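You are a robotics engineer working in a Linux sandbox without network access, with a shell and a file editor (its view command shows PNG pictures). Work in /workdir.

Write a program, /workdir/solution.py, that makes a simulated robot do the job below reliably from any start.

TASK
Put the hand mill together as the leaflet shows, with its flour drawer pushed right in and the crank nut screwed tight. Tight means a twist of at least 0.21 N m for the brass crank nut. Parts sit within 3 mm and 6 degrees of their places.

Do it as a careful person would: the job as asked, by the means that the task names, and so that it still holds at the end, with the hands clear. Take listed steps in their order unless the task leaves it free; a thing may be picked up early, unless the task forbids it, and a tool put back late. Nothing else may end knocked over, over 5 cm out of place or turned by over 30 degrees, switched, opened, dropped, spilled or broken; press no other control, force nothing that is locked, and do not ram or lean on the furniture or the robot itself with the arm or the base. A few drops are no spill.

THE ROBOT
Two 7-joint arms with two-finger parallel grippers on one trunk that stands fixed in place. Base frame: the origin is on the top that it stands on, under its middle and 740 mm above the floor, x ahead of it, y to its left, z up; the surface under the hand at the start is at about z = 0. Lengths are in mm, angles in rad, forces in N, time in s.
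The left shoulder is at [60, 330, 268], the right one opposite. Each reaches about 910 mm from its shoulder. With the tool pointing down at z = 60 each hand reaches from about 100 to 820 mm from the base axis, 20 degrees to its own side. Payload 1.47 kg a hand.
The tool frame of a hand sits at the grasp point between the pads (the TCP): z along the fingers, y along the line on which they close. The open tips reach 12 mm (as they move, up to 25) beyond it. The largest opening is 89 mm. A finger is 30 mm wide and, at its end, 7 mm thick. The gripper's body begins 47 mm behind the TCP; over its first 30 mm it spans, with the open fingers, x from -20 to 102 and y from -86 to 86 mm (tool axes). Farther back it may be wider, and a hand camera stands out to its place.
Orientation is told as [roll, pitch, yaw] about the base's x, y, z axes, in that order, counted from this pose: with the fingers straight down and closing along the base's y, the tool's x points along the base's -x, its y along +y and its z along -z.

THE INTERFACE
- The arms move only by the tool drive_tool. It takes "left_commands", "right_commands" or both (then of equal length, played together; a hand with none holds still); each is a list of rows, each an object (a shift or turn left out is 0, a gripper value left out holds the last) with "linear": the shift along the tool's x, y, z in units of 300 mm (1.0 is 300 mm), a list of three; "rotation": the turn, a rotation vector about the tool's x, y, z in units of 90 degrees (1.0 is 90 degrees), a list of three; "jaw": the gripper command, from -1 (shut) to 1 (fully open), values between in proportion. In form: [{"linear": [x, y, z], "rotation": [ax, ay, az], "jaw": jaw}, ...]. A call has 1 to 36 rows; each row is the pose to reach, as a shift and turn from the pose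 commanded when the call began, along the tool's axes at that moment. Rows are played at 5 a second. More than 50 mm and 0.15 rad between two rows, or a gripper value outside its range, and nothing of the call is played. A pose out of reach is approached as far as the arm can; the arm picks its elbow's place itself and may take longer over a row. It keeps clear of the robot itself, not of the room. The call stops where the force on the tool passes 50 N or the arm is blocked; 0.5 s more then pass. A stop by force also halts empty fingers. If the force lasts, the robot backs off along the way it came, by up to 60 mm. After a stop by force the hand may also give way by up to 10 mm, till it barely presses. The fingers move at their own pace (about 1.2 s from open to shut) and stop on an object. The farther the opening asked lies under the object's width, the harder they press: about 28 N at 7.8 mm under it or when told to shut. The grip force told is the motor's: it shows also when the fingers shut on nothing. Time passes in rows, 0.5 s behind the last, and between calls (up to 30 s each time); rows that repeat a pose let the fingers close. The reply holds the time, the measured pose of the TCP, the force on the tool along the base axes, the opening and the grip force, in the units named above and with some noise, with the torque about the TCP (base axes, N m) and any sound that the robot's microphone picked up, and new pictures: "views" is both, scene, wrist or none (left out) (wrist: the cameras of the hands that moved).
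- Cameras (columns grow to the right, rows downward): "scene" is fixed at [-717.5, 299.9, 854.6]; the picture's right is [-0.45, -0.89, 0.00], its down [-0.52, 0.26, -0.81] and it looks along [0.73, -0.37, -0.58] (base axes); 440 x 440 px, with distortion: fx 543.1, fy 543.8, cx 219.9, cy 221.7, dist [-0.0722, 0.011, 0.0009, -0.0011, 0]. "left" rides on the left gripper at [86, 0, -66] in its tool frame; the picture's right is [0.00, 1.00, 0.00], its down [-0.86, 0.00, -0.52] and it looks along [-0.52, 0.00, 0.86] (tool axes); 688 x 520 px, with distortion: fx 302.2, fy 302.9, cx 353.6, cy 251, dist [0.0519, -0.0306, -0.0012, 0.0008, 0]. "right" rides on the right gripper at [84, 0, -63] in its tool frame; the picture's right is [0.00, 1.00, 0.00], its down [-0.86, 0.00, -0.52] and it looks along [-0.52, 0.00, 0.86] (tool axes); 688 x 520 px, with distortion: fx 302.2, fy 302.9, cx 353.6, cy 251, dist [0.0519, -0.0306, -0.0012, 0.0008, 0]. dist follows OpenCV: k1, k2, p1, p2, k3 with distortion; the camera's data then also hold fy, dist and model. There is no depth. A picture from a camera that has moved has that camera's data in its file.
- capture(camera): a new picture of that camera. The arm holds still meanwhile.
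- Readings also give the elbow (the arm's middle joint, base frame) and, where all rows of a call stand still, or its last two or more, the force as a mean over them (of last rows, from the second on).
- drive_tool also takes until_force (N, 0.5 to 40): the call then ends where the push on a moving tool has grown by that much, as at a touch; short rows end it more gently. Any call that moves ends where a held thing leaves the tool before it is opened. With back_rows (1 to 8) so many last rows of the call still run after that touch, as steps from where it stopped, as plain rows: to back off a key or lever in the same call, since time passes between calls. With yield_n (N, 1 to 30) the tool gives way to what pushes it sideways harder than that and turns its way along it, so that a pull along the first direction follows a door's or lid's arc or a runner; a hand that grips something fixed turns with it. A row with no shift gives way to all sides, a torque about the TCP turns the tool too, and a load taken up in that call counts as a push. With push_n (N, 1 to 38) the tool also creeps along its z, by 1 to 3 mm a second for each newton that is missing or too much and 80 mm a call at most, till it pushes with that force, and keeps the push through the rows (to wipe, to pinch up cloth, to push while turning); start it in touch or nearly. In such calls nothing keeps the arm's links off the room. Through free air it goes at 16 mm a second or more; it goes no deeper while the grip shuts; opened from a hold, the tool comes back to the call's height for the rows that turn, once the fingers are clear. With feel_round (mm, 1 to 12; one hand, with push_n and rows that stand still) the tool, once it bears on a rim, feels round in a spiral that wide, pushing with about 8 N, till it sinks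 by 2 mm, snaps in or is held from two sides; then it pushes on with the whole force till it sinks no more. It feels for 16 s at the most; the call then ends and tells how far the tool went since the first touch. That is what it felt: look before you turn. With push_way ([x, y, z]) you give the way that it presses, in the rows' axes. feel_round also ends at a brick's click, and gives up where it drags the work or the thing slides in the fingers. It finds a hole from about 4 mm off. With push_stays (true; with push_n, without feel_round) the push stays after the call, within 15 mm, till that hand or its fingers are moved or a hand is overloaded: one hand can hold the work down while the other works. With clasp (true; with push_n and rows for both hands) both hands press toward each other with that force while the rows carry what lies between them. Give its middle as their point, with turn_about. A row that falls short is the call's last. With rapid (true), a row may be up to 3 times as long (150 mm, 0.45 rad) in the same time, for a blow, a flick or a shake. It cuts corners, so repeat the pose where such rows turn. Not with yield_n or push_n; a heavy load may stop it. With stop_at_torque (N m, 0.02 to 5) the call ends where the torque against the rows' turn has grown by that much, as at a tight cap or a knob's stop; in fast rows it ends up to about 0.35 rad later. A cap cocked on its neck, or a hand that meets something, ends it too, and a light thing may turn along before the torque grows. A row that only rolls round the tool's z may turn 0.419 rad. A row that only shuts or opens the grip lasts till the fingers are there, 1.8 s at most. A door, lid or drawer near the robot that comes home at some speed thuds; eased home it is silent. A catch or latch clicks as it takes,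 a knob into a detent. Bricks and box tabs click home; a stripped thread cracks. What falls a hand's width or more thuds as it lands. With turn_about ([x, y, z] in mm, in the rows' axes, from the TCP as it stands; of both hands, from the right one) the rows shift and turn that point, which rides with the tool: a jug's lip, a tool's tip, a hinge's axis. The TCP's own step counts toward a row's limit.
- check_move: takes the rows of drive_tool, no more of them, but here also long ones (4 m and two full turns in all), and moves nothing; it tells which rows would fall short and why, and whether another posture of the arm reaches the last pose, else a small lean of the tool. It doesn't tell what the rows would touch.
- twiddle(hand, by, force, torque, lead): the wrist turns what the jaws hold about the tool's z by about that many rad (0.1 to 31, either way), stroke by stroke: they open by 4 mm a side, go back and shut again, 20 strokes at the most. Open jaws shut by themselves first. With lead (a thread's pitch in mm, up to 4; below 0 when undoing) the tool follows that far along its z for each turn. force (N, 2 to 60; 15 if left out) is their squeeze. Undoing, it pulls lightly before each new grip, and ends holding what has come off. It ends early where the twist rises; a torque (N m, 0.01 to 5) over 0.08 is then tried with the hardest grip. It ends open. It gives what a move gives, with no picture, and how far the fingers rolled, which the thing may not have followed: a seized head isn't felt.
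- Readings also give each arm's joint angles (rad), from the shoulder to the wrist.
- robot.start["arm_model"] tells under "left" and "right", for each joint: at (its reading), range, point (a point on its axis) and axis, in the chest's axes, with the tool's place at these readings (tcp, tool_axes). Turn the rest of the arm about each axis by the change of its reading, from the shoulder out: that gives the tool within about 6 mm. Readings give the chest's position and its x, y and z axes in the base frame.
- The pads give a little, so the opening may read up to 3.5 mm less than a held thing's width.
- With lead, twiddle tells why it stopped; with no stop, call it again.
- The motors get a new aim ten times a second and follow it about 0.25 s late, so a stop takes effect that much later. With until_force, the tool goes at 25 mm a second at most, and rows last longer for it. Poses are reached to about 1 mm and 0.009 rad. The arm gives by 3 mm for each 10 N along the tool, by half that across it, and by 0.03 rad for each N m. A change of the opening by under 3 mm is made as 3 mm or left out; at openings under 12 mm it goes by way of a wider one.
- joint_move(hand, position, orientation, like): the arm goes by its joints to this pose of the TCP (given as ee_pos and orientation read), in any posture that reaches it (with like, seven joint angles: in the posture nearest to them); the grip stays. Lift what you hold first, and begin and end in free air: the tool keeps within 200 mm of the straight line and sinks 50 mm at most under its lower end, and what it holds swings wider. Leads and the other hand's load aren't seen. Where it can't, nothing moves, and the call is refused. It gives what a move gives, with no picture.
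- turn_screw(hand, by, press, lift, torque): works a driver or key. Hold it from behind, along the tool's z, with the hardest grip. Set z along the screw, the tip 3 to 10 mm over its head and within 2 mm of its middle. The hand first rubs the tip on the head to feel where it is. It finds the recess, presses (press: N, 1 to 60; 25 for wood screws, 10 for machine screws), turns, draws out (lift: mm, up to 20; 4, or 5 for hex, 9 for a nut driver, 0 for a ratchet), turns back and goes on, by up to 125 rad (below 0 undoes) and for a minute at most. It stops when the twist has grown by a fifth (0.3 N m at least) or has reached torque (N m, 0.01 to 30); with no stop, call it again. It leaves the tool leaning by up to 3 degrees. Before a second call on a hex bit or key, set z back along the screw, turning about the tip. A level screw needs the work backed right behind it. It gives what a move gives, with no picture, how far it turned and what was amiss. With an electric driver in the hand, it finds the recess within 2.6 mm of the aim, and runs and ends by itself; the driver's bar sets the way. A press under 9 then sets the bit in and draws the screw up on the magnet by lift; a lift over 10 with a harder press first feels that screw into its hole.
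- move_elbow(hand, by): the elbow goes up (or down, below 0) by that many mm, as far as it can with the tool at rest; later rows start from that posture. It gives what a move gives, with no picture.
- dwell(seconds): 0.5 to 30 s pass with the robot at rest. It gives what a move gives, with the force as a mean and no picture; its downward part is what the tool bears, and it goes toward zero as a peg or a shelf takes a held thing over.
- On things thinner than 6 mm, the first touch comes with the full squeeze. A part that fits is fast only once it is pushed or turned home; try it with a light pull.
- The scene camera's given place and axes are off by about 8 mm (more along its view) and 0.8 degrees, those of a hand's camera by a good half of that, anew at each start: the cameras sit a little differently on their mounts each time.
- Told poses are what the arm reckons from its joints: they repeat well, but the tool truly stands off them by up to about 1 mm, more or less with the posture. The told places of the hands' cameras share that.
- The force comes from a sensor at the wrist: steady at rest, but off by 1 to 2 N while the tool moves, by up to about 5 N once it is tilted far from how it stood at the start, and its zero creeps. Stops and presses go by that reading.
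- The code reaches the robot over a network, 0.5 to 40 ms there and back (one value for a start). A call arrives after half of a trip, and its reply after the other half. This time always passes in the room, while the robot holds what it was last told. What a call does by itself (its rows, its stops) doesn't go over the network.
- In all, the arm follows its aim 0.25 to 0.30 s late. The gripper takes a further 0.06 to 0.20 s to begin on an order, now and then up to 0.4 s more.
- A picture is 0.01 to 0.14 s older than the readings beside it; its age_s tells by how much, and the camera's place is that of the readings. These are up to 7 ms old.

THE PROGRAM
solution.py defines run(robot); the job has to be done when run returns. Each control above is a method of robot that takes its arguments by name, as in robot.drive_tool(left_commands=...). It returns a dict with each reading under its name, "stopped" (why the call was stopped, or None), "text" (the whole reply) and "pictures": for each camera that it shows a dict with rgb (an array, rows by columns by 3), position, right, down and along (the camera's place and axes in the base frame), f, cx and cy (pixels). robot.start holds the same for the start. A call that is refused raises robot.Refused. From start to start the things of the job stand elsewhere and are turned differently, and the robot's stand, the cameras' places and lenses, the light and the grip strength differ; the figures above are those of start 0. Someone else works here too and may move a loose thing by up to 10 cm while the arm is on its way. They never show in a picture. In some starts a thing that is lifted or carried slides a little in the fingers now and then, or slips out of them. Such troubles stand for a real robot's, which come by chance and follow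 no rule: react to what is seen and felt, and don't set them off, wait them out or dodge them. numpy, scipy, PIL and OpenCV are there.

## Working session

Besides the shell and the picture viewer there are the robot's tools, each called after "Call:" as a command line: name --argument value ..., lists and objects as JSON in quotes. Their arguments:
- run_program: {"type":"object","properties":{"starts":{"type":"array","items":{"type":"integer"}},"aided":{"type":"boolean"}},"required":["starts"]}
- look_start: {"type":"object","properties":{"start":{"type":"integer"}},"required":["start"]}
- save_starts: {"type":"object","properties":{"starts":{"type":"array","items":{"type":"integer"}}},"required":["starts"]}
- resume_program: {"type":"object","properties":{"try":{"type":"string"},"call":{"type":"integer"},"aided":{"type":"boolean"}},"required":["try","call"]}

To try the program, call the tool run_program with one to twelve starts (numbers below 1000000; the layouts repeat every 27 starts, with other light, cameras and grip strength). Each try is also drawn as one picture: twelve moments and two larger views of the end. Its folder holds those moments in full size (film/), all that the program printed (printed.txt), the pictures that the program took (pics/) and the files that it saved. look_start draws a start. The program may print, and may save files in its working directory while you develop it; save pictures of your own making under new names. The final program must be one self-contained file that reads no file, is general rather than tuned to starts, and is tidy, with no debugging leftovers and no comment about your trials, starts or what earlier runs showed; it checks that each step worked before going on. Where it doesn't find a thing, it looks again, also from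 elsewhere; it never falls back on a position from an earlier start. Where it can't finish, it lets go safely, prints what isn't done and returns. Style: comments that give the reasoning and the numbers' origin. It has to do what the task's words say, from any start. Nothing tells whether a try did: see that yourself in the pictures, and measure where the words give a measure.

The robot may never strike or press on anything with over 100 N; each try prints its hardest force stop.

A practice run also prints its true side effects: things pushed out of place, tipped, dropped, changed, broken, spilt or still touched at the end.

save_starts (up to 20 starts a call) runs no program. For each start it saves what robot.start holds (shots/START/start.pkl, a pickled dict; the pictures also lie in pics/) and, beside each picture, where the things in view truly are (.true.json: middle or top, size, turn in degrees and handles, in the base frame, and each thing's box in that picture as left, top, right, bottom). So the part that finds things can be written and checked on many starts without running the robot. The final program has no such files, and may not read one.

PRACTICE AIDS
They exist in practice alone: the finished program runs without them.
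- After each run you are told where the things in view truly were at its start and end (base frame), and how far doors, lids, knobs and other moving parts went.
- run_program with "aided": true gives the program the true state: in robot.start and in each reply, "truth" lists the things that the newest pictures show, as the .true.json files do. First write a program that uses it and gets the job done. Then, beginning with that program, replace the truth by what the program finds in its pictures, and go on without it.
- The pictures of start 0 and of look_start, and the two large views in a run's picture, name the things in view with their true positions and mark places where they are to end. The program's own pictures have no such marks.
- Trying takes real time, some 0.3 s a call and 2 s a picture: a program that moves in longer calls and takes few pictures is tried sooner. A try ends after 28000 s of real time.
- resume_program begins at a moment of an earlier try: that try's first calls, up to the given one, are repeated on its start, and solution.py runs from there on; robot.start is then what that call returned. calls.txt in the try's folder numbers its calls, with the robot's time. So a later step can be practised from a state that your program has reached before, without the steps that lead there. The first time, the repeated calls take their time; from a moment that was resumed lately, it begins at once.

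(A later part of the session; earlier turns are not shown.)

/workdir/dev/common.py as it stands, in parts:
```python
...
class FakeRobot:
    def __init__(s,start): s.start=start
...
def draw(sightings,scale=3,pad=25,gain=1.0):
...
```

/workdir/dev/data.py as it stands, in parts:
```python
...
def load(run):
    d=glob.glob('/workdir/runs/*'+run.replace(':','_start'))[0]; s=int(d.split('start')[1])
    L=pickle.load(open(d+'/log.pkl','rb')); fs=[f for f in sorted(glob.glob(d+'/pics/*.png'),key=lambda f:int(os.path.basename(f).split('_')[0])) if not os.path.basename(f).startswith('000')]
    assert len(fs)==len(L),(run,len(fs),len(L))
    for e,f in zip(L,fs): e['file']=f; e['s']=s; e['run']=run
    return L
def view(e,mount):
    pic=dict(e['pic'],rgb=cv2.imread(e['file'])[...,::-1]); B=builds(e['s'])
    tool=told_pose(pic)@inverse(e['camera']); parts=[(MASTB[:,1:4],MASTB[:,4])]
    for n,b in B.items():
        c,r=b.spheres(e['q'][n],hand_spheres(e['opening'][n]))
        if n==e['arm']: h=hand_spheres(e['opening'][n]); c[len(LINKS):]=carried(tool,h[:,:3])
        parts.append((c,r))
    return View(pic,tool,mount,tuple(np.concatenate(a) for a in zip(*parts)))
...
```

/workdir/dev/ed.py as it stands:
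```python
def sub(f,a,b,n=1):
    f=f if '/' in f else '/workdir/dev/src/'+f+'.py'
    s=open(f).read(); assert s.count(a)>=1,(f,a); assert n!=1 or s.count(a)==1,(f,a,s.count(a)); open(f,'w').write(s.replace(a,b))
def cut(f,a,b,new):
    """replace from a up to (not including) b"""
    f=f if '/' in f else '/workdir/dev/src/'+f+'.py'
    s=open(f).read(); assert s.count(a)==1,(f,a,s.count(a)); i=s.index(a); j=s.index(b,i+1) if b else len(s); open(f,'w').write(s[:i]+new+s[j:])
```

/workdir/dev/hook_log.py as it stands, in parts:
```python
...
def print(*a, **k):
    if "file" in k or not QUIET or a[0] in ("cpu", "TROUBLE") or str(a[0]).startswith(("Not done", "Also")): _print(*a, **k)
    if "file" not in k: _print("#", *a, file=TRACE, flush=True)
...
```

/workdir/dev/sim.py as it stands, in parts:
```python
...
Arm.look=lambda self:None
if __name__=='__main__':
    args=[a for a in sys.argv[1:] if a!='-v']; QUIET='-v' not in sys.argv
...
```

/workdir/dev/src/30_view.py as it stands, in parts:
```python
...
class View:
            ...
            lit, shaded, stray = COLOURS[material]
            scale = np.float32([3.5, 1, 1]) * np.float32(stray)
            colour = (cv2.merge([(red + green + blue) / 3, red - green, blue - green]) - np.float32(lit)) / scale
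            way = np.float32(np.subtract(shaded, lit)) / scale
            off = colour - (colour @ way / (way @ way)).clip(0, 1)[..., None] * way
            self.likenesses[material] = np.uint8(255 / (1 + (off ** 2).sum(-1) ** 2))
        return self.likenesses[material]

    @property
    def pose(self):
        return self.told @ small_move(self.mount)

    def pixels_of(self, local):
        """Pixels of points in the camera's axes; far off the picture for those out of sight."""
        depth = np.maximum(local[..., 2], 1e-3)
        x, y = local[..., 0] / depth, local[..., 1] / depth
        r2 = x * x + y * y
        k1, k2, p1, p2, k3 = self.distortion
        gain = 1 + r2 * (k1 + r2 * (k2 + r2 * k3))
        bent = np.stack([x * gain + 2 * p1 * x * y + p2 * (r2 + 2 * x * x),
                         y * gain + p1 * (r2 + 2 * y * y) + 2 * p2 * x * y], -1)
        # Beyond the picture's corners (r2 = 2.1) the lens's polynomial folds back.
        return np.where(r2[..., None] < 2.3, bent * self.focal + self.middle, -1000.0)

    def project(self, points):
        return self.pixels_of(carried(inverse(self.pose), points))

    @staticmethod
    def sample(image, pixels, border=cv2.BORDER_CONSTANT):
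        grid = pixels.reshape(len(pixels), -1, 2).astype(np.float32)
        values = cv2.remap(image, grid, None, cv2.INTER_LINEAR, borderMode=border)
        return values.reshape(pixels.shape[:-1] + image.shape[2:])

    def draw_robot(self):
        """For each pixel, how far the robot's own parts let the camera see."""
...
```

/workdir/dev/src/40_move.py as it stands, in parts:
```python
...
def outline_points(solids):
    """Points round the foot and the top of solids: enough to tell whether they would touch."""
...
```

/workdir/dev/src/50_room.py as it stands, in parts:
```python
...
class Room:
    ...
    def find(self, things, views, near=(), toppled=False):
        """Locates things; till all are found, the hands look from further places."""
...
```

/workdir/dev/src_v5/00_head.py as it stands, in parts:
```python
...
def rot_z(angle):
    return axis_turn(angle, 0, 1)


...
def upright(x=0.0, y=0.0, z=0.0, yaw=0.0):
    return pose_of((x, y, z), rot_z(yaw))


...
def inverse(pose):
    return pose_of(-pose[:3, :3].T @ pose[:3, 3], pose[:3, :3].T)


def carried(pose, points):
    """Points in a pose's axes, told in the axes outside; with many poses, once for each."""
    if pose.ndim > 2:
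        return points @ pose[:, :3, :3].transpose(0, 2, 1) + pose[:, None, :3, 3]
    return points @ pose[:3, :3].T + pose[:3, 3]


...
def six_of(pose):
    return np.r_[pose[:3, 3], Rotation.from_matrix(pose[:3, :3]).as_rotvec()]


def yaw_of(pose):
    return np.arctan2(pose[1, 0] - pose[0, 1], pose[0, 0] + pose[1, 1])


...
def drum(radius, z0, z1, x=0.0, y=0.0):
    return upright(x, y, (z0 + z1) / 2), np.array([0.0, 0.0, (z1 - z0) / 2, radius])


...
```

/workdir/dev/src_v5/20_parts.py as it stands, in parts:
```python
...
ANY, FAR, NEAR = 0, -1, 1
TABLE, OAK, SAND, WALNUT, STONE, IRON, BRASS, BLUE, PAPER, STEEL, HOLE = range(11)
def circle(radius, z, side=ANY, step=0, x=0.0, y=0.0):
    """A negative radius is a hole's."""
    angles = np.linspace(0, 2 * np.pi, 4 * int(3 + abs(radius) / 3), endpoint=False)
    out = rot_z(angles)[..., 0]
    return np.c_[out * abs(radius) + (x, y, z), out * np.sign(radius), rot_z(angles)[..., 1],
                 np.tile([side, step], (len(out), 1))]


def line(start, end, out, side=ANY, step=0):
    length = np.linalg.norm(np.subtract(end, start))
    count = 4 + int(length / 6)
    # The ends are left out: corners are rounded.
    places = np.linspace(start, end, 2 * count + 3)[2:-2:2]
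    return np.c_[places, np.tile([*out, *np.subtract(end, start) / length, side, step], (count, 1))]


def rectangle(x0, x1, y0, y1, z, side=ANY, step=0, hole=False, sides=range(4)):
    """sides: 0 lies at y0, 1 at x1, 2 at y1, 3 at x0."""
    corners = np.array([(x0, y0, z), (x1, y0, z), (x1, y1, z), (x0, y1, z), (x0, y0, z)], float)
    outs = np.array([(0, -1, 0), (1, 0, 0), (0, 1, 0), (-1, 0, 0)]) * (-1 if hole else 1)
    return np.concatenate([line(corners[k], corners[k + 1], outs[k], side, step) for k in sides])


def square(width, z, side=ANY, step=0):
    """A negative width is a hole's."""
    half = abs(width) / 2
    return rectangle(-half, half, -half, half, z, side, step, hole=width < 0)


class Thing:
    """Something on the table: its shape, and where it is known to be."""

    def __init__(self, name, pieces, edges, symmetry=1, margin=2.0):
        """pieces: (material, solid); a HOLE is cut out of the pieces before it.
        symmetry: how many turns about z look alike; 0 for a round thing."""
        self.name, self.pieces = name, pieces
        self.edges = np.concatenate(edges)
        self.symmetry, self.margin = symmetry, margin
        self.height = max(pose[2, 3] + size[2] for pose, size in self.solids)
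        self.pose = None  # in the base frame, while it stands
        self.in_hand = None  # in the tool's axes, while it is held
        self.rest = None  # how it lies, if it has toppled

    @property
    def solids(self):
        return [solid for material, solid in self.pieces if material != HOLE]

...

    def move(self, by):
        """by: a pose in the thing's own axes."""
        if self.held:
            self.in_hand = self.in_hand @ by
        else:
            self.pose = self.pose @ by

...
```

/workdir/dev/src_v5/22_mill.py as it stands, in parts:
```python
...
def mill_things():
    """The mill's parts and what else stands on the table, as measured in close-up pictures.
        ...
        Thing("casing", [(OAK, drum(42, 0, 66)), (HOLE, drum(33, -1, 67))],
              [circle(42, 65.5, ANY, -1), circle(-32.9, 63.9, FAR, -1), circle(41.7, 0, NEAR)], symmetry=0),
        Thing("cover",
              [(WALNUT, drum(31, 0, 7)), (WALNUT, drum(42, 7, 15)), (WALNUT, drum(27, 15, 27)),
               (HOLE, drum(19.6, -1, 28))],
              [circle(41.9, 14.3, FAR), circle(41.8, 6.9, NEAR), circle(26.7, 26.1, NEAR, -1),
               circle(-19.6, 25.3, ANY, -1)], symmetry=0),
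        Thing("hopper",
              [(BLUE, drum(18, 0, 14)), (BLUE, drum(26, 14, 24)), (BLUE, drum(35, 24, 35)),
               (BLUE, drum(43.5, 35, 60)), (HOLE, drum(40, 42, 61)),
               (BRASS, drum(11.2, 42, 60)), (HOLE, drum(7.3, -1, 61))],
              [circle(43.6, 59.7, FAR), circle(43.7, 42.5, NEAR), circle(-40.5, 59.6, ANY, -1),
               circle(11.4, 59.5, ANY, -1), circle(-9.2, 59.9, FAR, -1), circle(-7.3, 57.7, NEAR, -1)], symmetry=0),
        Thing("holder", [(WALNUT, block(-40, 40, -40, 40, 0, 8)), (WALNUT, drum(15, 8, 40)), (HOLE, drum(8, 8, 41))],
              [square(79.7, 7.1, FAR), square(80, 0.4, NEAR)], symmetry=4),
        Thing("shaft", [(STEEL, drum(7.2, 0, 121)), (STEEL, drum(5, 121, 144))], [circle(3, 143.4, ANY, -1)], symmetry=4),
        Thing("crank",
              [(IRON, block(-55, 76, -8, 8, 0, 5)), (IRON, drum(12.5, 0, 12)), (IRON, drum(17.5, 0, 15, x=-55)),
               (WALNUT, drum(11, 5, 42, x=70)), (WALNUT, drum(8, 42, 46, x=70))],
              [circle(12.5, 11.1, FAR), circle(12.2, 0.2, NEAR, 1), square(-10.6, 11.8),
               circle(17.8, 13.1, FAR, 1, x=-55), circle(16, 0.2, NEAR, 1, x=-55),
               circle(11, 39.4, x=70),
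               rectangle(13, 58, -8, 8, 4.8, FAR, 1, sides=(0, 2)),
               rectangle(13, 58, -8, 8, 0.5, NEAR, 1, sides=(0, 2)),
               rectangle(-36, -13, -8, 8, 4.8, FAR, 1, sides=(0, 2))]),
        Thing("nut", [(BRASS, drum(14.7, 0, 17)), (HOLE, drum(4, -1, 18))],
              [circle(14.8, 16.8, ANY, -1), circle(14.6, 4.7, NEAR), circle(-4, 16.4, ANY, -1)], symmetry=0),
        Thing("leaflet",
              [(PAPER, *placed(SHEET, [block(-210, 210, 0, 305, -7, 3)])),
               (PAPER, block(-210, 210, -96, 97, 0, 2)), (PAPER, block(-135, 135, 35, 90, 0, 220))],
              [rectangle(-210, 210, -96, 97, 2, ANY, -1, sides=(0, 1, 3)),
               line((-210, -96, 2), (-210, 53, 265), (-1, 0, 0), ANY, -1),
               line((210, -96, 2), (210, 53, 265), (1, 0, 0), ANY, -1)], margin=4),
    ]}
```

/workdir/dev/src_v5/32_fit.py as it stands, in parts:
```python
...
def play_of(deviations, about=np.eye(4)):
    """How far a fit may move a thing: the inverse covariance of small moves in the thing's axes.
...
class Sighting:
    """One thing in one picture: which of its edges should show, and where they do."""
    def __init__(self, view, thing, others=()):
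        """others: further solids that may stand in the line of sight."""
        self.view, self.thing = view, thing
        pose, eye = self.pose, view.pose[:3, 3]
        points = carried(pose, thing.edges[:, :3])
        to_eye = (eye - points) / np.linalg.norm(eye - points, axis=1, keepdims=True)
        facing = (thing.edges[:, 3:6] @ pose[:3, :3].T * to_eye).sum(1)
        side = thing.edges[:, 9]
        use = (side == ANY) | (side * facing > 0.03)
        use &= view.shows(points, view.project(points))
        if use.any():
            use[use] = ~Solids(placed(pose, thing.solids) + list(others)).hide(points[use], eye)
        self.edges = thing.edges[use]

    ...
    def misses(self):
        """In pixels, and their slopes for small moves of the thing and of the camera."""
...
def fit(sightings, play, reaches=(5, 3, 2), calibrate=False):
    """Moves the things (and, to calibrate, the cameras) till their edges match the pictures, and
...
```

View /workdir/dev/v.png

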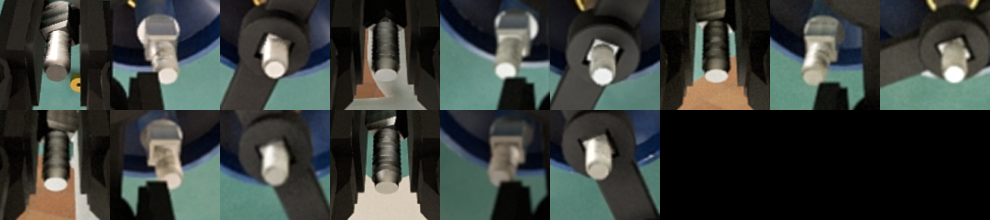

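```bash
cd /workdir/dev; python3 - <<'E'
from ed import *
cut('20_parts','    def __init__(self, name, pieces, edges','    @property\n    def solids','''    def __init__(self, name, pieces, edges, symmetry=1, margin=2.0):
        """pieces: (material, solid); a HOLE is cut out of the pieces before it. edges: those that
        show from above. symmetry: how many turns about z look alike; 0 for a round thing."""
        self.name, self.pieces = name, pieces
        self.edges = np.concatenate(edges)
        self.symmetry, self.margin = symmetry, margin
        self.height = max(pose[2, 3] + size[2] for pose, size in self.solids)
        self.middle = np.mean([bound(outline_points(self.solids), axis=0) for bound in (np.min, np.max)], axis=0)
        self.radius = np.linalg.norm(outline_points(self.solids) - self.middle, axis=1).max()
        self.pose = None  # in the base frame, while it stands
        self.in_hand = None  # in the tool's axes, while it is held
        self.fallen = False  # it may then lie any way up

''')
cut('20_parts','    @property\n    def level','    def move(self, by)','''    @property
    def on_table(self):
        """Whether it stands there upright."""
        return self.pose[2, 3] < 4 and self.pose[2, 2] > np.cos(0.08)

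    def settle(self):
        """On the table, its height and tilt are known better than pictures tell them."""
        self.pose, self.fallen = upright(*self.pose[:2, 3], 0, yaw_of(self.pose)), False

    def edges_from(self, eye):
        """The marks to look for from a place, which is given in the thing's axes."""
        if not self.fallen:
            return self.edges
        under, walls = UNDERSIDES[self.name]
        under = np.concatenate(under)
        return np.concatenate([self.edges[self.edges[:, 2] < eye[2]], under[under[:, 2] > eye[2]]]
                              + [edge for wall in walls for edge in outline_of_wall(eye, *wall)])

''')
sub('20_parts','''class Thing:''','''def outline_of_wall(eye, r0, z0, r1, z1, x=0.0):
    """The two lines at which a cylinder's or cone's wall turns away from an eye."""
    grazing = (r0 + (r1 - r0) * (eye[2] - z0) / (z1 - z0)) / np.hypot(eye[0] - x, eye[1])
    if abs(grazing) > 0.7:
        return []
    outs = rot_z(np.arctan2(eye[1], eye[0] - x) + np.arccos(grazing) * np.array([1, -1]))[..., 0]
    return [line(r0 * out + (x, 0, z0), r1 * out + (x, 0, z1), out) for out in outs]


class Thing:''')
sub('32_fit','''        points = carried(pose, thing.edges[:, :3])
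        to_eye = (eye - points) / np.linalg.norm(eye - points, axis=1, keepdims=True)
        facing = (thing.edges[:, 3:6] @ pose[:3, :3].T * to_eye).sum(1)
        side = thing.edges[:, 9]
''','''        edges = thing.edges_from(carried(inverse(pose), eye))
        points = carried(pose, edges[:, :3])
        to_eye = (eye - points) / np.linalg.norm(eye - points, axis=1, keepdims=True)
        facing = (edges[:, 3:6] @ pose[:3, :3].T * to_eye).sum(1)
        side = edges[:, 9]
''')
sub('32_fit','self.edges = thing.edges[use]','self.edges = edges[use]')
sub('22_mill','''              [(BLUE, drum(18, 0, 14)), (BLUE, drum(26, 14, 24)), (BLUE, drum(35, 24, 35)),
               (BLUE, drum(43.5, 35, 60)), (HOLE, drum(40, 42, 61)),''','''              [(BLUE, drum(18, 0, 14)), (BLUE, drum(24, 14, 24)), (BLUE, drum(30, 24, 31)), (BLUE, drum(37, 31, 38)),
               (BLUE, drum(43.5, 38, 60)), (HOLE, drum(40, 42, 61)),''')
sub('22_mill','''[(BRASS, drum(14.7, 0, 17)), (HOLE''','''[(BRASS, drum(8.5, 0, 5)), (BRASS, drum(14.7, 5, 17)), (HOLE''')
sub('22_mill','''        Thing("shaft", [(STEEL, drum(7.2, 0, 121)), (STEEL, drum(5, 121, 144))], [circle(3, 143.4, ANY, -1)], symmetry=4),''',
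'''        Thing("shaft", [(STEEL, drum(7.2, 0, 121)), (STEEL, drum(6.5, 121, 131)), (STEEL, drum(4, 131, 144))],
              [circle(3, 143.4)], symmetry=4),''')
open('src/22_mill.py','a').write('''

# For parts that have fallen: the edges that show from below, and the round walls whose outlines
# show from the side, as (radius, height) of either end and the place of their axis.
UNDERSIDES = {
    "drawer": ([rectangle(-28, 28, 0, 70, 0, sides=(1, 2, 3)), rectangle(-31, 31, -8, 0, 0, sides=(0, 1, 3)),
                rectangle(-28, 28, 0, 70, 30, NEAR, sides=(1, 2, 3)), rectangle(-31, 31, -8, 0, 39, NEAR)], []),
    "bed stone": ([circle(29, 0), square(-23.5, 0), circle(29, 24, NEAR)], [(29, 0, 29, 24)]),
    "runner stone": ([circle(29, 0), circle(-6, 0), circle(29, 24, NEAR), circle(12.3, 40, NEAR)],
                     [(29, 0, 29, 24), (12.3, 24, 12.3, 40)]),
    "casing": ([circle(42, 0.5), circle(-33, 2, FAR), circle(41.7, 66, NEAR)], [(42, 0, 42, 66)]),
    "cover": ([circle(31, 0), circle(-19.6, 0), circle(42, 7, FAR), circle(42, 15, NEAR), circle(27, 27, NEAR)], []),
    "hopper": ([circle(18, 0), circle(-15, 0), circle(11, 2), circle(23, 14), circle(43.6, 42.5, FAR), circle(43.6, 60, NEAR)],
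               [(18, 0, 18, 14), (21, 20, 43.6, 42.5), (43.6, 42.5, 43.6, 60)]),
    "shaft": ([square(10, 0, FAR), circle(3, 143.4, NEAR)], [(7.1, 18, 7.1, 121), (4, 132, 4, 143)]),
    "crank": ([circle(12.5, 0, FAR), circle(12.5, 12, NEAR), square(-10.6, 0), circle(17.5, 0, FAR, x=-55),
               circle(17.5, 15, NEAR, x=-55), rectangle(13, 76, -8, 8, 0, FAR, sides=(0, 1, 2)),
               rectangle(13, 58, -8, 8, 5, NEAR, sides=(0, 2)), rectangle(-36, -13, -8, 8, 0, FAR, sides=(0, 2)),
               circle(9, 45, NEAR, x=70)], [(10.5, 12, 11, 39, 70)]),
    "nut": ([circle(8.5, 0), circle(-4.5, 0), circle(14.7, 5), circle(14.7, 17, NEAR)], [(14.7, 5, 14.7, 17)])}
''')
E
cat > t_und.py <<'E'
from data import *
import common
# group ids: column 11
def tag(lst,off): return [np.c_[e[:,:11],np.full(len(e),off+k)] for k,e in enumerate(lst)]
for n,(u,w) in list(UNDERSIDES.items()): UNDERSIDES[n]=(tag(u,100),w)
_ow=outline_of_wall
common.__dict__['outline_of_wall']=lambda eye,*w: tag(_ow(eye,*w),0)[:0]+[np.c_[e,np.full(len(e),200+[x for ws in UNDERSIDES.values() for x in ws[1]].index(w))] for e in _ow(eye,*w)]
if __name__=='__main__':
  Ls=[load('024:3'),load('024:6')]; ims=[]
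  for n in sys.argv[1].split(','):
    rows=[]
    for L in Ls:
        es=[e for e in L if e['where']=='present' and e['shown'][0]==n]
        if not es: continue
        th=mill_things()[n]; th.pose=es[0]['shown'][1]; th.fallen=True; vs=[view(e,e['mount']) for e in es]
        for r in ((6,4),(3,2)):
            S=[Sighting(v,th) for v in vs]; sh=fit(S,{th:play_of([1.5,1.5,1.0,.03,.03,.03])},r)
        print(n,round(sh,2),six_of(inverse(es[0]['shown'][1])@th.pose))
        for s in S:
            if len(s.edges):
                s.find(3); m,J=s.misses(); rows.append(np.c_[s.edges[:,11],m,(J[:,:3]*s.edges[:,3:6]).sum(1),J[:,2],s.weight])
    ims+=[cv2.resize(draw([s],scale=240,pad=8),(240,240)) for s in S]+[np.zeros((240,240,3),np.uint8)]*(4-len(S))
    rows=np.concatenate(rows)
    for g in np.unique(rows[:,0]):
        r=rows[rows[:,0]==g]; x=np.zeros(2)
        for sc in (2,1,.7,.5):
            w=r[:,4]/(1+((r[:,1]+r[:,2:4]@x)/sc)**2)**2; H=r[:,2:4].T*w@r[:,2:4]+np.eye(2)*0.5; x=-np.linalg.solve(H,r[:,2:4].T*w@r[:,1])
        res=r[:,1]+r[:,2:4]@x
        print(f'   g{int(g)} n={len(r)} out {x[0]:+.1f} dz {x[1]:+.1f} ok {np.mean((abs(res)<1)&(r[:,4]>.1)):.2f}',end=';')
    print()
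  cv2.imwrite('/workdir/dev/v.png',np.vstack([np.hstack(ims[i:i+4]) for i in range(0,len(ims),4)]))
E
python3 t_und.py "bed stone,runner stone,cover,hopper,nut"
```

```text
bed stone 0.78 [ 0.    0.12  1.05  0.01 -0.    0.  ]
bed stone 0.77 [-0.64  0.97  1.91  0.   -0.    0.01]
   g100 n=384 out -0.1 dz -0.0 ok 0.85;   g101 n=224 out +0.0 dz -0.0 ok 0.58;   g102 n=84 out -0.2 dz +0.1 ok 0.76;   g200 n=2 out +0.1 dz +0.0 ok 1.00;
runner stone 0.74 [-0.4   0.16 -0.43  0.   -0.   -0.  ]
runner stone 0.74 [-0.15 -0.25 -0.25 -0.   -0.   -0.  ]
   g100 n=343 out -0.1 dz +0.1 ok 0.85;   g101 n=160 out +0.6 dz +0.9 ok 0.60;   g102 n=98 out -0.1 dz -0.2 ok 0.82;   g103 n=26 out -0.0 dz -0.3 ok 0.85;   g200 n=2 out +0.2 dz +0.0 ok 1.00;   g202 n=12 out +0.3 dz -0.0 ok 0.75;
cover 0.84 [-0.21  0.68  1.69  0.01  0.   -0.  ]
   g100 n=208 out +0.3 dz -0.2 ok 0.68;   g101 n=144 out -0.1 dz +0.0 ok 0.92;   g102 n=149 out -0.3 dz -0.1 ok 0.98;   g103 n=77 out -0.4 dz +0.2 ok 0.99;   g104 n=17 out -0.2 dz +0.1 ok 1.00;
hopper 0.64 [-0.06  0.7  -0.75  0.01 -0.01  0.  ]
hopper 0.64 [ 0.34 -0.06  1.1   0.    0.   -0.  ]
   g100 n=288 out +0.1 dz -0.1 ok 0.67;   g101 n=256 out -0.5 dz -0.0 ok 0.73;   g102 n=57 out -0.0 dz -0.1 ok 0.95;   g103 n=227 out +1.6 dz +0.1 ok 0.76;   g105 n=159 out +0.1 dz -0.0 ok 0.92;   g204 n=4 out +1.3 dz +0.0 ok 1.00;   g205 n=10 out +0.1 dz -0.1 ok 0.90;
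nut 0.83 [ 0.77  0.49  0.71  0.02 -0.02 -0.  ]
nut 0.81 [ 1.03 -0.64  0.91 -0.01 -0.02 -0.  ]
   g100 n=160 out +0.3 dz +0.0 ok 0.80;   g101 n=128 out +0.1 dz +0.5 ok 0.88;   g102 n=116 out -0.2 dz -0.3 ok 0.87;   g103 n=48 out +0.0 dz -0.1 ok 0.96;   g210 n=4 out +0.4 dz -0.0 ok 1.00;
```

View /workdir/dev/v.png

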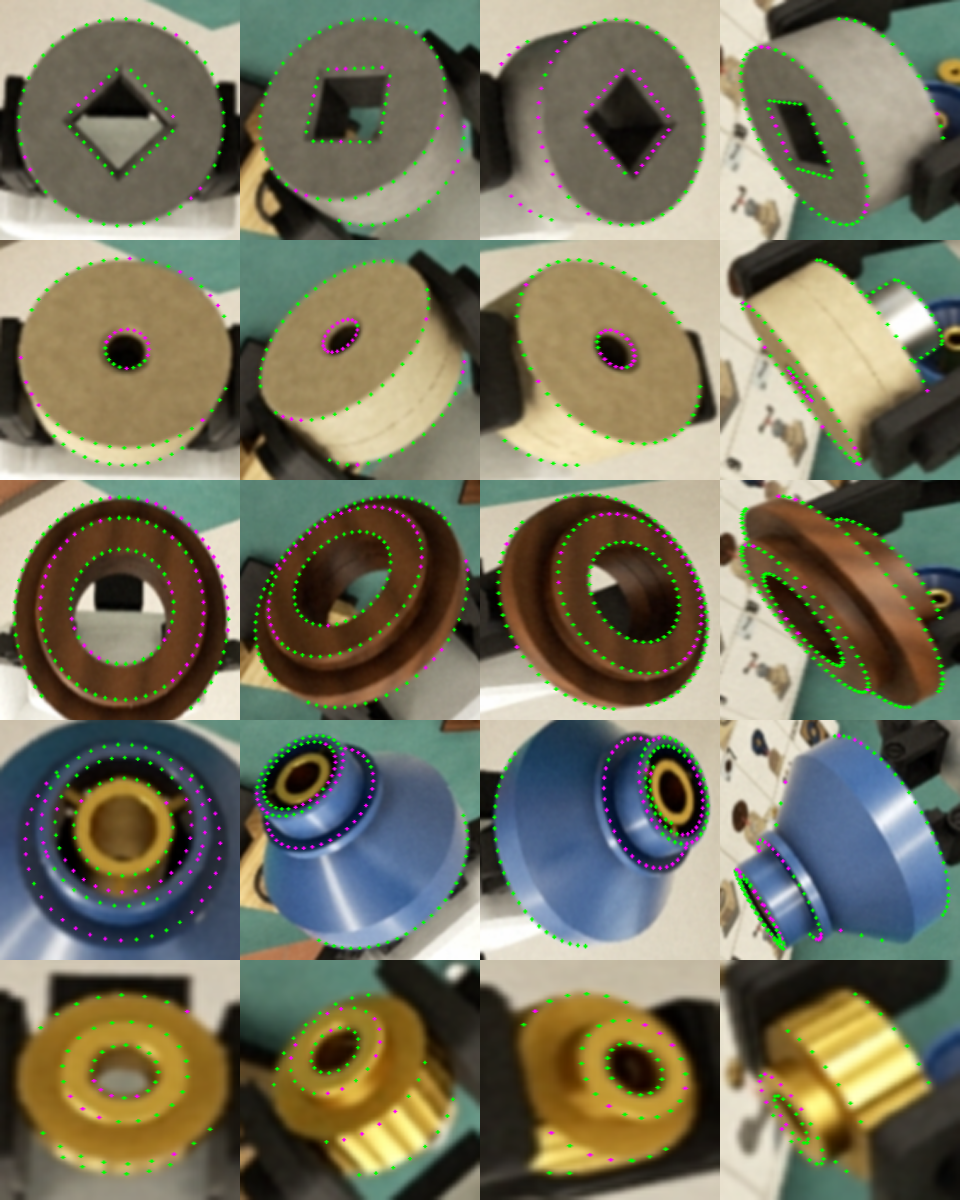

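```bash
cd /workdir; ls; ls dev dev/src dev/src_v5; wc -l dev/src/*.py; cat dev/build.sh
```

```text
__pycache__
dev
pics
runs
shots
solution.py
start0
dev:
build.sh
bundle.pkl
bundle.py
col.npy
common.py
data.py
ddata.py
e1.py
e2.py
e3.py
e4.py
ed.py
evid.py
hook_aid.py
hook_body.py
hook_drop.py
hook_log.py
hook_meet.py
hook_survey.py
k0.py
kin0.py
lay.py
lay.txt
lay0.png
lay1.png
lg.py
mont.py
p0.txt
p1.txt
plot.py
rect.py
scenes0.png
scenes1.png
scenes2.png
sim.py
sph.py
sph2.py
src
src_v1
src_v2
src_v3
src_v4
src_v5
t_24.py
t_8.py
t_a.py
t_b.py
t_body.py
t_cal.py
t_cam.py
t_col.py
t_col2.py
t_d.py
t_d1.py
t_d2.py
t_d3.py
t_d4.py
t_dr.py
t_f.py
t_fing.py
t_h.py
t_meet.py
t_nut.py
t_p2.py
t_p3.py
t_p4.py
t_path.py
t_path2.py
t_plan.py
t_pr.py
t_prep.py
t_s1.py
t_stud.py
t_top.py
t_und.py
t_wall.py
t_x.py
t_z.py
tr.sh
tri.py
truthmap.py
v.png
v2.png
xlib.py

dev/src:
00_head.py
10_kin.py
20_parts.py
22_mill.py
30_view.py
32_fit.py
34_find.py
40_move.py
50_room.py
55_plan.py
60_job.py

dev/src_v5:
00_head.py
10_kin.py
20_parts.py
22_mill.py
30_view.py
32_fit.py
34_find.py
40_move.py
50_room.py
55_plan.py
60_job.py
   168 dev/src/00_head.py
   135 dev/src/10_kin.py
   131 dev/src/20_parts.py
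    94 dev/src/22_mill.py
   127 dev/src/30_view.py
   133 dev/src/32_fit.py
    99 dev/src/34_find.py
   372 dev/src/40_move.py
   268 dev/src/50_room.py
   158 dev/src/55_plan.py
   667 dev/src/60_job.py
  2352 total
#!/bin/bash
# build.sh [hook files...]
cd /workdir; cat dev/src/*.py > solution.py
for h in "$@"; do cat dev/hook_$h.py >> solution.py; done
python3 -m py_compile solution.py && wc -l solution.py
```

```bash
cd /workdir/dev/src; cat 00_head.py 10_kin.py
```

```text
"""Puts the hand mill together as its leaflet shows.

Lengths are in mm, angles in rad, forces in N; a pose is a 4 x 4 matrix in the base frame.
"""
import copy
from collections import namedtuple
from itertools import islice, product

import cv2
import numpy as np
from scipy.linalg import block_diag
from scipy.sparse.csgraph import dijkstra
from scipy.spatial import ConvexHull
from scipy.spatial.distance import cdist
from scipy.spatial.transform import Rotation


class Trouble(Exception):
    """A step did not work out; the text says what was seen or felt."""

    def __init__(self, text, lost=None):
        """lost: a thing that may not be where it was taken to be."""
        super().__init__(text)
        self.lost = lost


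# ---------------------------------------------------------------------------------------------
# Poses and solids
# ---------------------------------------------------------------------------------------------

def axis_turn(angle, i, j):
    """Rotation matrices that turn axis i toward axis j."""
    angle = np.asarray(angle, float)
    turn = np.zeros(angle.shape + (3, 3))
    turn[..., 3 - i - j, 3 - i - j] = 1
    turn[..., i, i] = turn[..., j, j] = np.cos(angle)
    turn[..., j, i] = np.sin(angle)
    turn[..., i, j] = -np.sin(angle)
    return turn


def rot_z(angle):
    return axis_turn(angle, 0, 1)


def rot_y(angle):
    return axis_turn(angle, 2, 0)


def first(option):
    return option[0]


def wrap(angle, period=2 * np.pi):
    return (angle + period / 2) % period - period / 2


def pose_of(place=(0, 0, 0), turn=np.eye(3)):
    pose = np.eye(4)
    pose[:3, :3], pose[:3, 3] = turn, place
    return pose


def upright(x=0.0, y=0.0, z=0.0, yaw=0.0):
    return pose_of((x, y, z), rot_z(yaw))


def raised(pose, by):
    return upright(z=by) @ pose


def inverse(pose):
    return pose_of(-pose[:3, :3].T @ pose[:3, 3], pose[:3, :3].T)


def carried(pose, points):
    """Points in a pose's axes, told in the axes outside; with many poses, once for each."""
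    if pose.ndim > 2:
        return points @ pose[:, :3, :3].transpose(0, 2, 1) + pose[:, None, :3, 3]
    return points @ pose[:3, :3].T + pose[:3, 3]


def small_move(six):
    """The pose made of a shift and a rotation vector."""
    return pose_of(six[:3], Rotation.from_rotvec(six[3:]).as_matrix())


def six_of(pose):
    return np.r_[pose[:3, 3], Rotation.from_matrix(pose[:3, :3]).as_rotvec()]


def yaw_of(pose):
    return np.arctan2(pose[1, 0] - pose[0, 1], pose[0, 0] + pose[1, 1])


def tilt_of(pose):
    return np.arccos(min(1.0, abs(pose[2, 2])))


def apart(a, b):
    return np.linalg.norm(a[:3, 3] - b[:3, 3])


def is_near(a, b, distance, angle):
    return apart(a, b) < distance and np.linalg.norm(six_of(inverse(a) @ b)[3:]) < angle


# The tool's axes at orientation [0, 0, 0]: fingers down, closing along y.
DOWN = pose_of(turn=np.diag([-1.0, 1.0, -1.0]))


def block(x0, x1, y0, y1, z0, z1):
    """A solid is its pose and (half length, half width, half height, radius of its corners)."""
    return (upright((x0 + x1) / 2, (y0 + y1) / 2, (z0 + z1) / 2),
            np.array([(x1 - x0) / 2, (y1 - y0) / 2, (z1 - z0) / 2, 0.0]))


def drum(radius, z0, z1, x=0.0, y=0.0):
    return upright(x, y, (z0 + z1) / 2), np.array([0.0, 0.0, (z1 - z0) / 2, radius])


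def placed(pose, solids):
    return [(pose @ own, size) for own, size in solids]


class Solids:
    """Solids stacked in arrays, for testing many points or rays at once."""

    def __init__(self, solids):
        poses = np.array([pose for pose, _ in solids])
        self.size = np.array([size for _, size in solids], np.float32)
        self.axes = poses[:, :3, :3].transpose(1, 2, 0).reshape(3, -1).astype(np.float32)
        self.offset = np.einsum("mi,mij->jm", poses[:, :3, 3], poses[:, :3, :3]).astype(np.float32)

    def local(self, points):
        """x, y and z of each point in each solid's own axes."""
        flat = points.reshape(-1, 3).astype(np.float32) @ self.axes
        return np.moveaxis(flat.reshape(points.shape[:-1] + self.offset.shape) - self.offset, -2, 0)

    def outside_outline(self, x, y):
        u, v = np.abs(x) - self.size[:, 0], np.abs(y) - self.size[:, 1]
        return self.box_distance(u, v) - self.size[:, 3]

    @staticmethod
    def box_distance(u, v):
        a, b = np.maximum(u, 0), np.maximum(v, 0)
        return np.sqrt(a * a + b * b) + np.minimum(np.maximum(u, v), 0)

    def distance(self, points):
        x, y, z = self.local(points)
        return self.box_distance(self.outside_outline(x, y), np.abs(z) - self.size[:, 2])

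    def hide(self, points, eye):
        """Which points lie behind a solid. The first 3 mm of a ray are left out, so that a
        solid does not hide its own edges; the rest has to miss each outline by 0.3 mm."""
        way = eye - points
        way /= np.linalg.norm(way, axis=1, keepdims=True)
        start = self.local(points + 3 * way)
        step = self.local(eye)[:, None] - start
        with np.errstate(divide="ignore", invalid="ignore"):
            ends = (np.array([-1, 1])[:, None, None] * self.size[:, 2] - start[2]) / step[2]
            nearest = -(start[:2] * step[:2]).sum(0) / (step[:2] ** 2).sum(0)
        enter, leave = np.maximum(ends.min(0), 0), np.minimum(ends.max(0), 1)
        # Only the stretch of the ray near the solid needs testing.
        span = (self.size[:, :2].sum(1) + 1) / np.maximum(np.hypot(step[0], step[1]), 1)
        along = np.clip(nearest + np.linspace(-1, 1, 21)[:, None, None] * span, enter, leave)
        gap = self.outside_outline(start[0] + along * step[0], start[1] + along * step[1]).min(0)
        return ((enter < leave) & (gap < 0.3)).any(1)


# ---------------------------------------------------------------------------------------------
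# The arms' build
# ---------------------------------------------------------------------------------------------
# From robot.start["arm_model"] with all joints turned to zero: the arm then points straight up,
# its joints turn about z, y, z, y, z, y, z, and the left arm is the right one's mirror image.
# Joint angles in this file count the right arm's way for both.
UPPER_ARM = np.array([52.5, 0.0, 293.0])
FOREARM = np.array([-77.5, 0.0, 342.5])
WRIST_TO_TCP = np.array([-76.0, 0.0, 246.8])
FLANGE_TO_TOOL = np.diag([-1.0, -1.0, 1.0])
STRETCHED = np.arctan2(52.5, 293.0) + np.arctan2(77.5, 342.5)  # the elbow's angle at full reach


def beads(link, start, end, radius, count):
    """A row of spheres (link, x, y, z, radius) in a link's axes."""
    return [(link, *centre, radius) for centre in np.linspace(start, end, count)]


# The links as spheres, fitted to their outlines in pictures. The housings of elbow and wrist
# are covered on both sides.
LINKS = np.array(
    beads(0, (0, 0, -235), (0, 0, -85), 52, 5) + beads(0, (0, -10, -45), (0, -15, 0), 53, 2)
    + beads(1, (0, 72, 0), (0, 72, 135), 52, 4) + beads(1, (0, 10, 140), (0, 0, 190), 50, 2)
    + beads(2, (-52, 0, -60), (-45, -55, -45), 50, 2) + beads(2, (0, -60, 0), (0, 0, 0), 50, 2)
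    + beads(3, (0, 60, 0), (-77, 60, 100), 48, 3) + beads(3, (-77, 10, 120), (-77, 0, 175), 46, 2)
    + beads(4, (0, 0, -125), (0, 0, -70), 43, 2) + beads(4, (0, -35, -10), (0, 35, -10), 45, 2)
    + beads(5, (-35, 0, 0), (-76, 0, -5), 47, 2) + beads(5, (-76, 0, 40), (-76, 0, 80), 43, 2))

# The mast between the arms, triangulated from pictures: foot, bracket, leaning pole and head.
MAST = [drum(52, 0, 60), block(-105, 68, -32, 32, 60, 122), block(-200, -80, -65, 65, 770, 890),
        (pose_of((-88, 0, 430), rot_y(-0.253)), drum(26, -345, 345)[1])]


def finger_reach(opening):
    """How far the tips stand beyond the TCP: they swing on 55 mm links, 12 when open, 25 at most."""
    return np.sqrt(55.0 ** 2 - (opening / 2 - 8.9) ** 2) - 30.0


def hand_spheres(opening):
    """Fingers, knuckles, body, plug, cable box and camera as (x, y, z, radius) in tool axes."""
    tip, pad = finger_reach(opening), opening / 2
    half = [(x, pad + 3.5, tip - 4, 4) for x in (-11, -4, 4, 11)]
    half += [(x, pad + 6.5, tip - back, 7) for x in (-9, 0, 9) for back in (14, 27, 40)]
    half += [(0, pad + 14, tip - 58, 15), (0, pad + 30, tip - 77, 15), (0, pad / 2 + 40, -80, 14)]
    half += [(0, 12, -70, 23), (0, 34, -70, 23), (0, 24, -100, 30), (0, 18, -135, 35),
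             (0, 42, -165, 14)]
    middle = [(87, 0, -71, 21), (92, 0, -88, 21), (68, 0, -103, 11), (48, 0, -119, 11),
              (-38, 0, -98, 22), (-38, 0, -114, 22)]
    return np.array(half + [(x, -y, z, r) for x, y, z, r in half] + middle, float)


class Build:
    """One arm's kinematics."""

    def __init__(self, name, start):
        model = start["arm_model"][name]
        self.name = name
        self.shoulder = np.add(start["chest position"], model["point"][0])
        self.mirror = np.sign(model["axis"][0][2])
        self.signs = np.array([self.mirror, 1] * 3 + [self.mirror])
        self.low, self.high = np.sort(np.array(model["range"]) * self.signs[:, None], axis=1).T

    def frames(self, q):
        """Origins and axes of the seven links, the last one being the tool's."""
        axes, turn = [], np.eye(3)
        for joint in range(7):
            turn = turn @ (rot_y if joint % 2 else rot_z)(q[..., joint])
            axes.append(turn)
        axes[6] = axes[6] @ FLANGE_TO_TOOL
        shoulder = self.shoulder + 0 * q[..., :3]
        elbow = shoulder + axes[2] @ UPPER_ARM
        wrist = elbow + axes[3] @ FOREARM
        tcp = wrist + axes[5] @ WRIST_TO_TCP
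        return (np.stack([shoulder, shoulder, elbow, elbow, wrist, wrist, tcp], -2),
                np.stack(axes, -3))

    def tool_at(self, q):
        origins, axes = self.frames(q)
        return pose_of(origins[6], axes[6])

    def spheres(self, q, hand):
        """Centres and radii of the links' spheres, followed by those of the hand."""
        origins, axes = self.frames(q)
        link = np.r_[LINKS[:, 0].astype(int), np.full(len(hand), 6)]
        own = np.r_[LINKS[:, 1:4] * [1, self.mirror, 1], hand[:, :3]]
        centres = origins[..., link, :] + np.einsum("...nij,nj->...ni", axes[..., link, :, :], own)
        return centres, np.r_[LINKS[:, 4], hand[:, 3]]

    def postures(self, tool):
        """All postures that reach a pose, for a fine row of angles of the last joint.

        That angle fixes the wrist; its distance from the shoulder fixes the elbow's angle; the
        forearm has to stand square to the sixth axis (two ways); the shoulder follows (two ways).
        """
        q7 = np.linspace(self.low[6], self.high[6], 161)
        link6 = tool[:3, :3] @ FLANGE_TO_TOOL @ rot_z(-q7)
        x6, z6 = link6[..., 0], link6[..., 2]
        span = tool[:3, 3] - link6 @ WRIST_TO_TCP - self.shoulder
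        upper, fore = np.linalg.norm(UPPER_ARM), np.linalg.norm(FOREARM)
        bend = ((span ** 2).sum(1) - upper ** 2 - fore ** 2) / (2 * upper * fore)
        q4 = STRETCHED + np.arccos(np.clip(bend, -1, 1))
        span4 = rot_y(-q4) @ UPPER_ARM + FOREARM
        a, b = (span * z6).sum(1), -(span * x6).sum(1)
        lean = span4[:, 2] / np.hypot(a, b)
        found = []
        for side in (1, -1):
            q6 = wrap(np.arctan2(b, a) + side * np.arccos(np.clip(lean, -1, 1)))
            cos6, sin6 = np.cos(q6)[:, None], np.sin(q6)[:, None]
            z4, x5 = z6 * cos6 - x6 * sin6, z6 * sin6 + x6 * cos6
            x4 = (span - span4[:, 2:] * z4) / span4[:, :1]
            y4 = np.cross(z4, x4)
            q5 = np.arctan2((x5 * y4).sum(1), (x5 * x4).sum(1))
            link3 = np.stack([x4, y4, z4], -1) @ rot_y(-q4)
            for flip in (1, -1):
                q = np.stack([np.arctan2(flip * link3[:, 1, 2], flip * link3[:, 0, 2]),
                              flip * np.arccos(np.clip(link3[:, 2, 2], -1, 1)),
                              np.arctan2(flip * link3[:, 2, 1], -flip * link3[:, 2, 0]),
                              q4, q5, q6, q7], -1)
                found.append(q[(np.abs(bend) < 1) & (np.abs(lean) < 1)])
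        q = np.concatenate(found)
        return q[(self.room_to_limits(q).min(1) > 0.08) & (q[:, 3] > STRETCHED + 0.12)]

    def room_to_limits(self, q):
        return np.minimum(q - self.low, self.high - q)

    def strain(self, q):
        """How awkward postures are: joints near their ends, the elbow swung out of the upright
        plane, the wrist bent backward, or the arm near a posture where it loses a direction."""
        ends = (np.maximum(0.45 - self.room_to_limits(q), 0) ** 2).sum(-1)
        swung = 0.25 * q[..., 2] ** 2 + 0.15 * np.minimum(np.abs(q[..., 4]), 2) ** 2
        singular = (np.maximum(0.4 - np.abs(q[..., 5]), 0) ** 2
                    + np.maximum(STRETCHED + 0.5 - q[..., 3], 0) ** 2)
        return 20 * ends + swung + 15 * singular + 2.0 * (q[..., 5] < 0) + 0.02 * q[..., 6] ** 2
```

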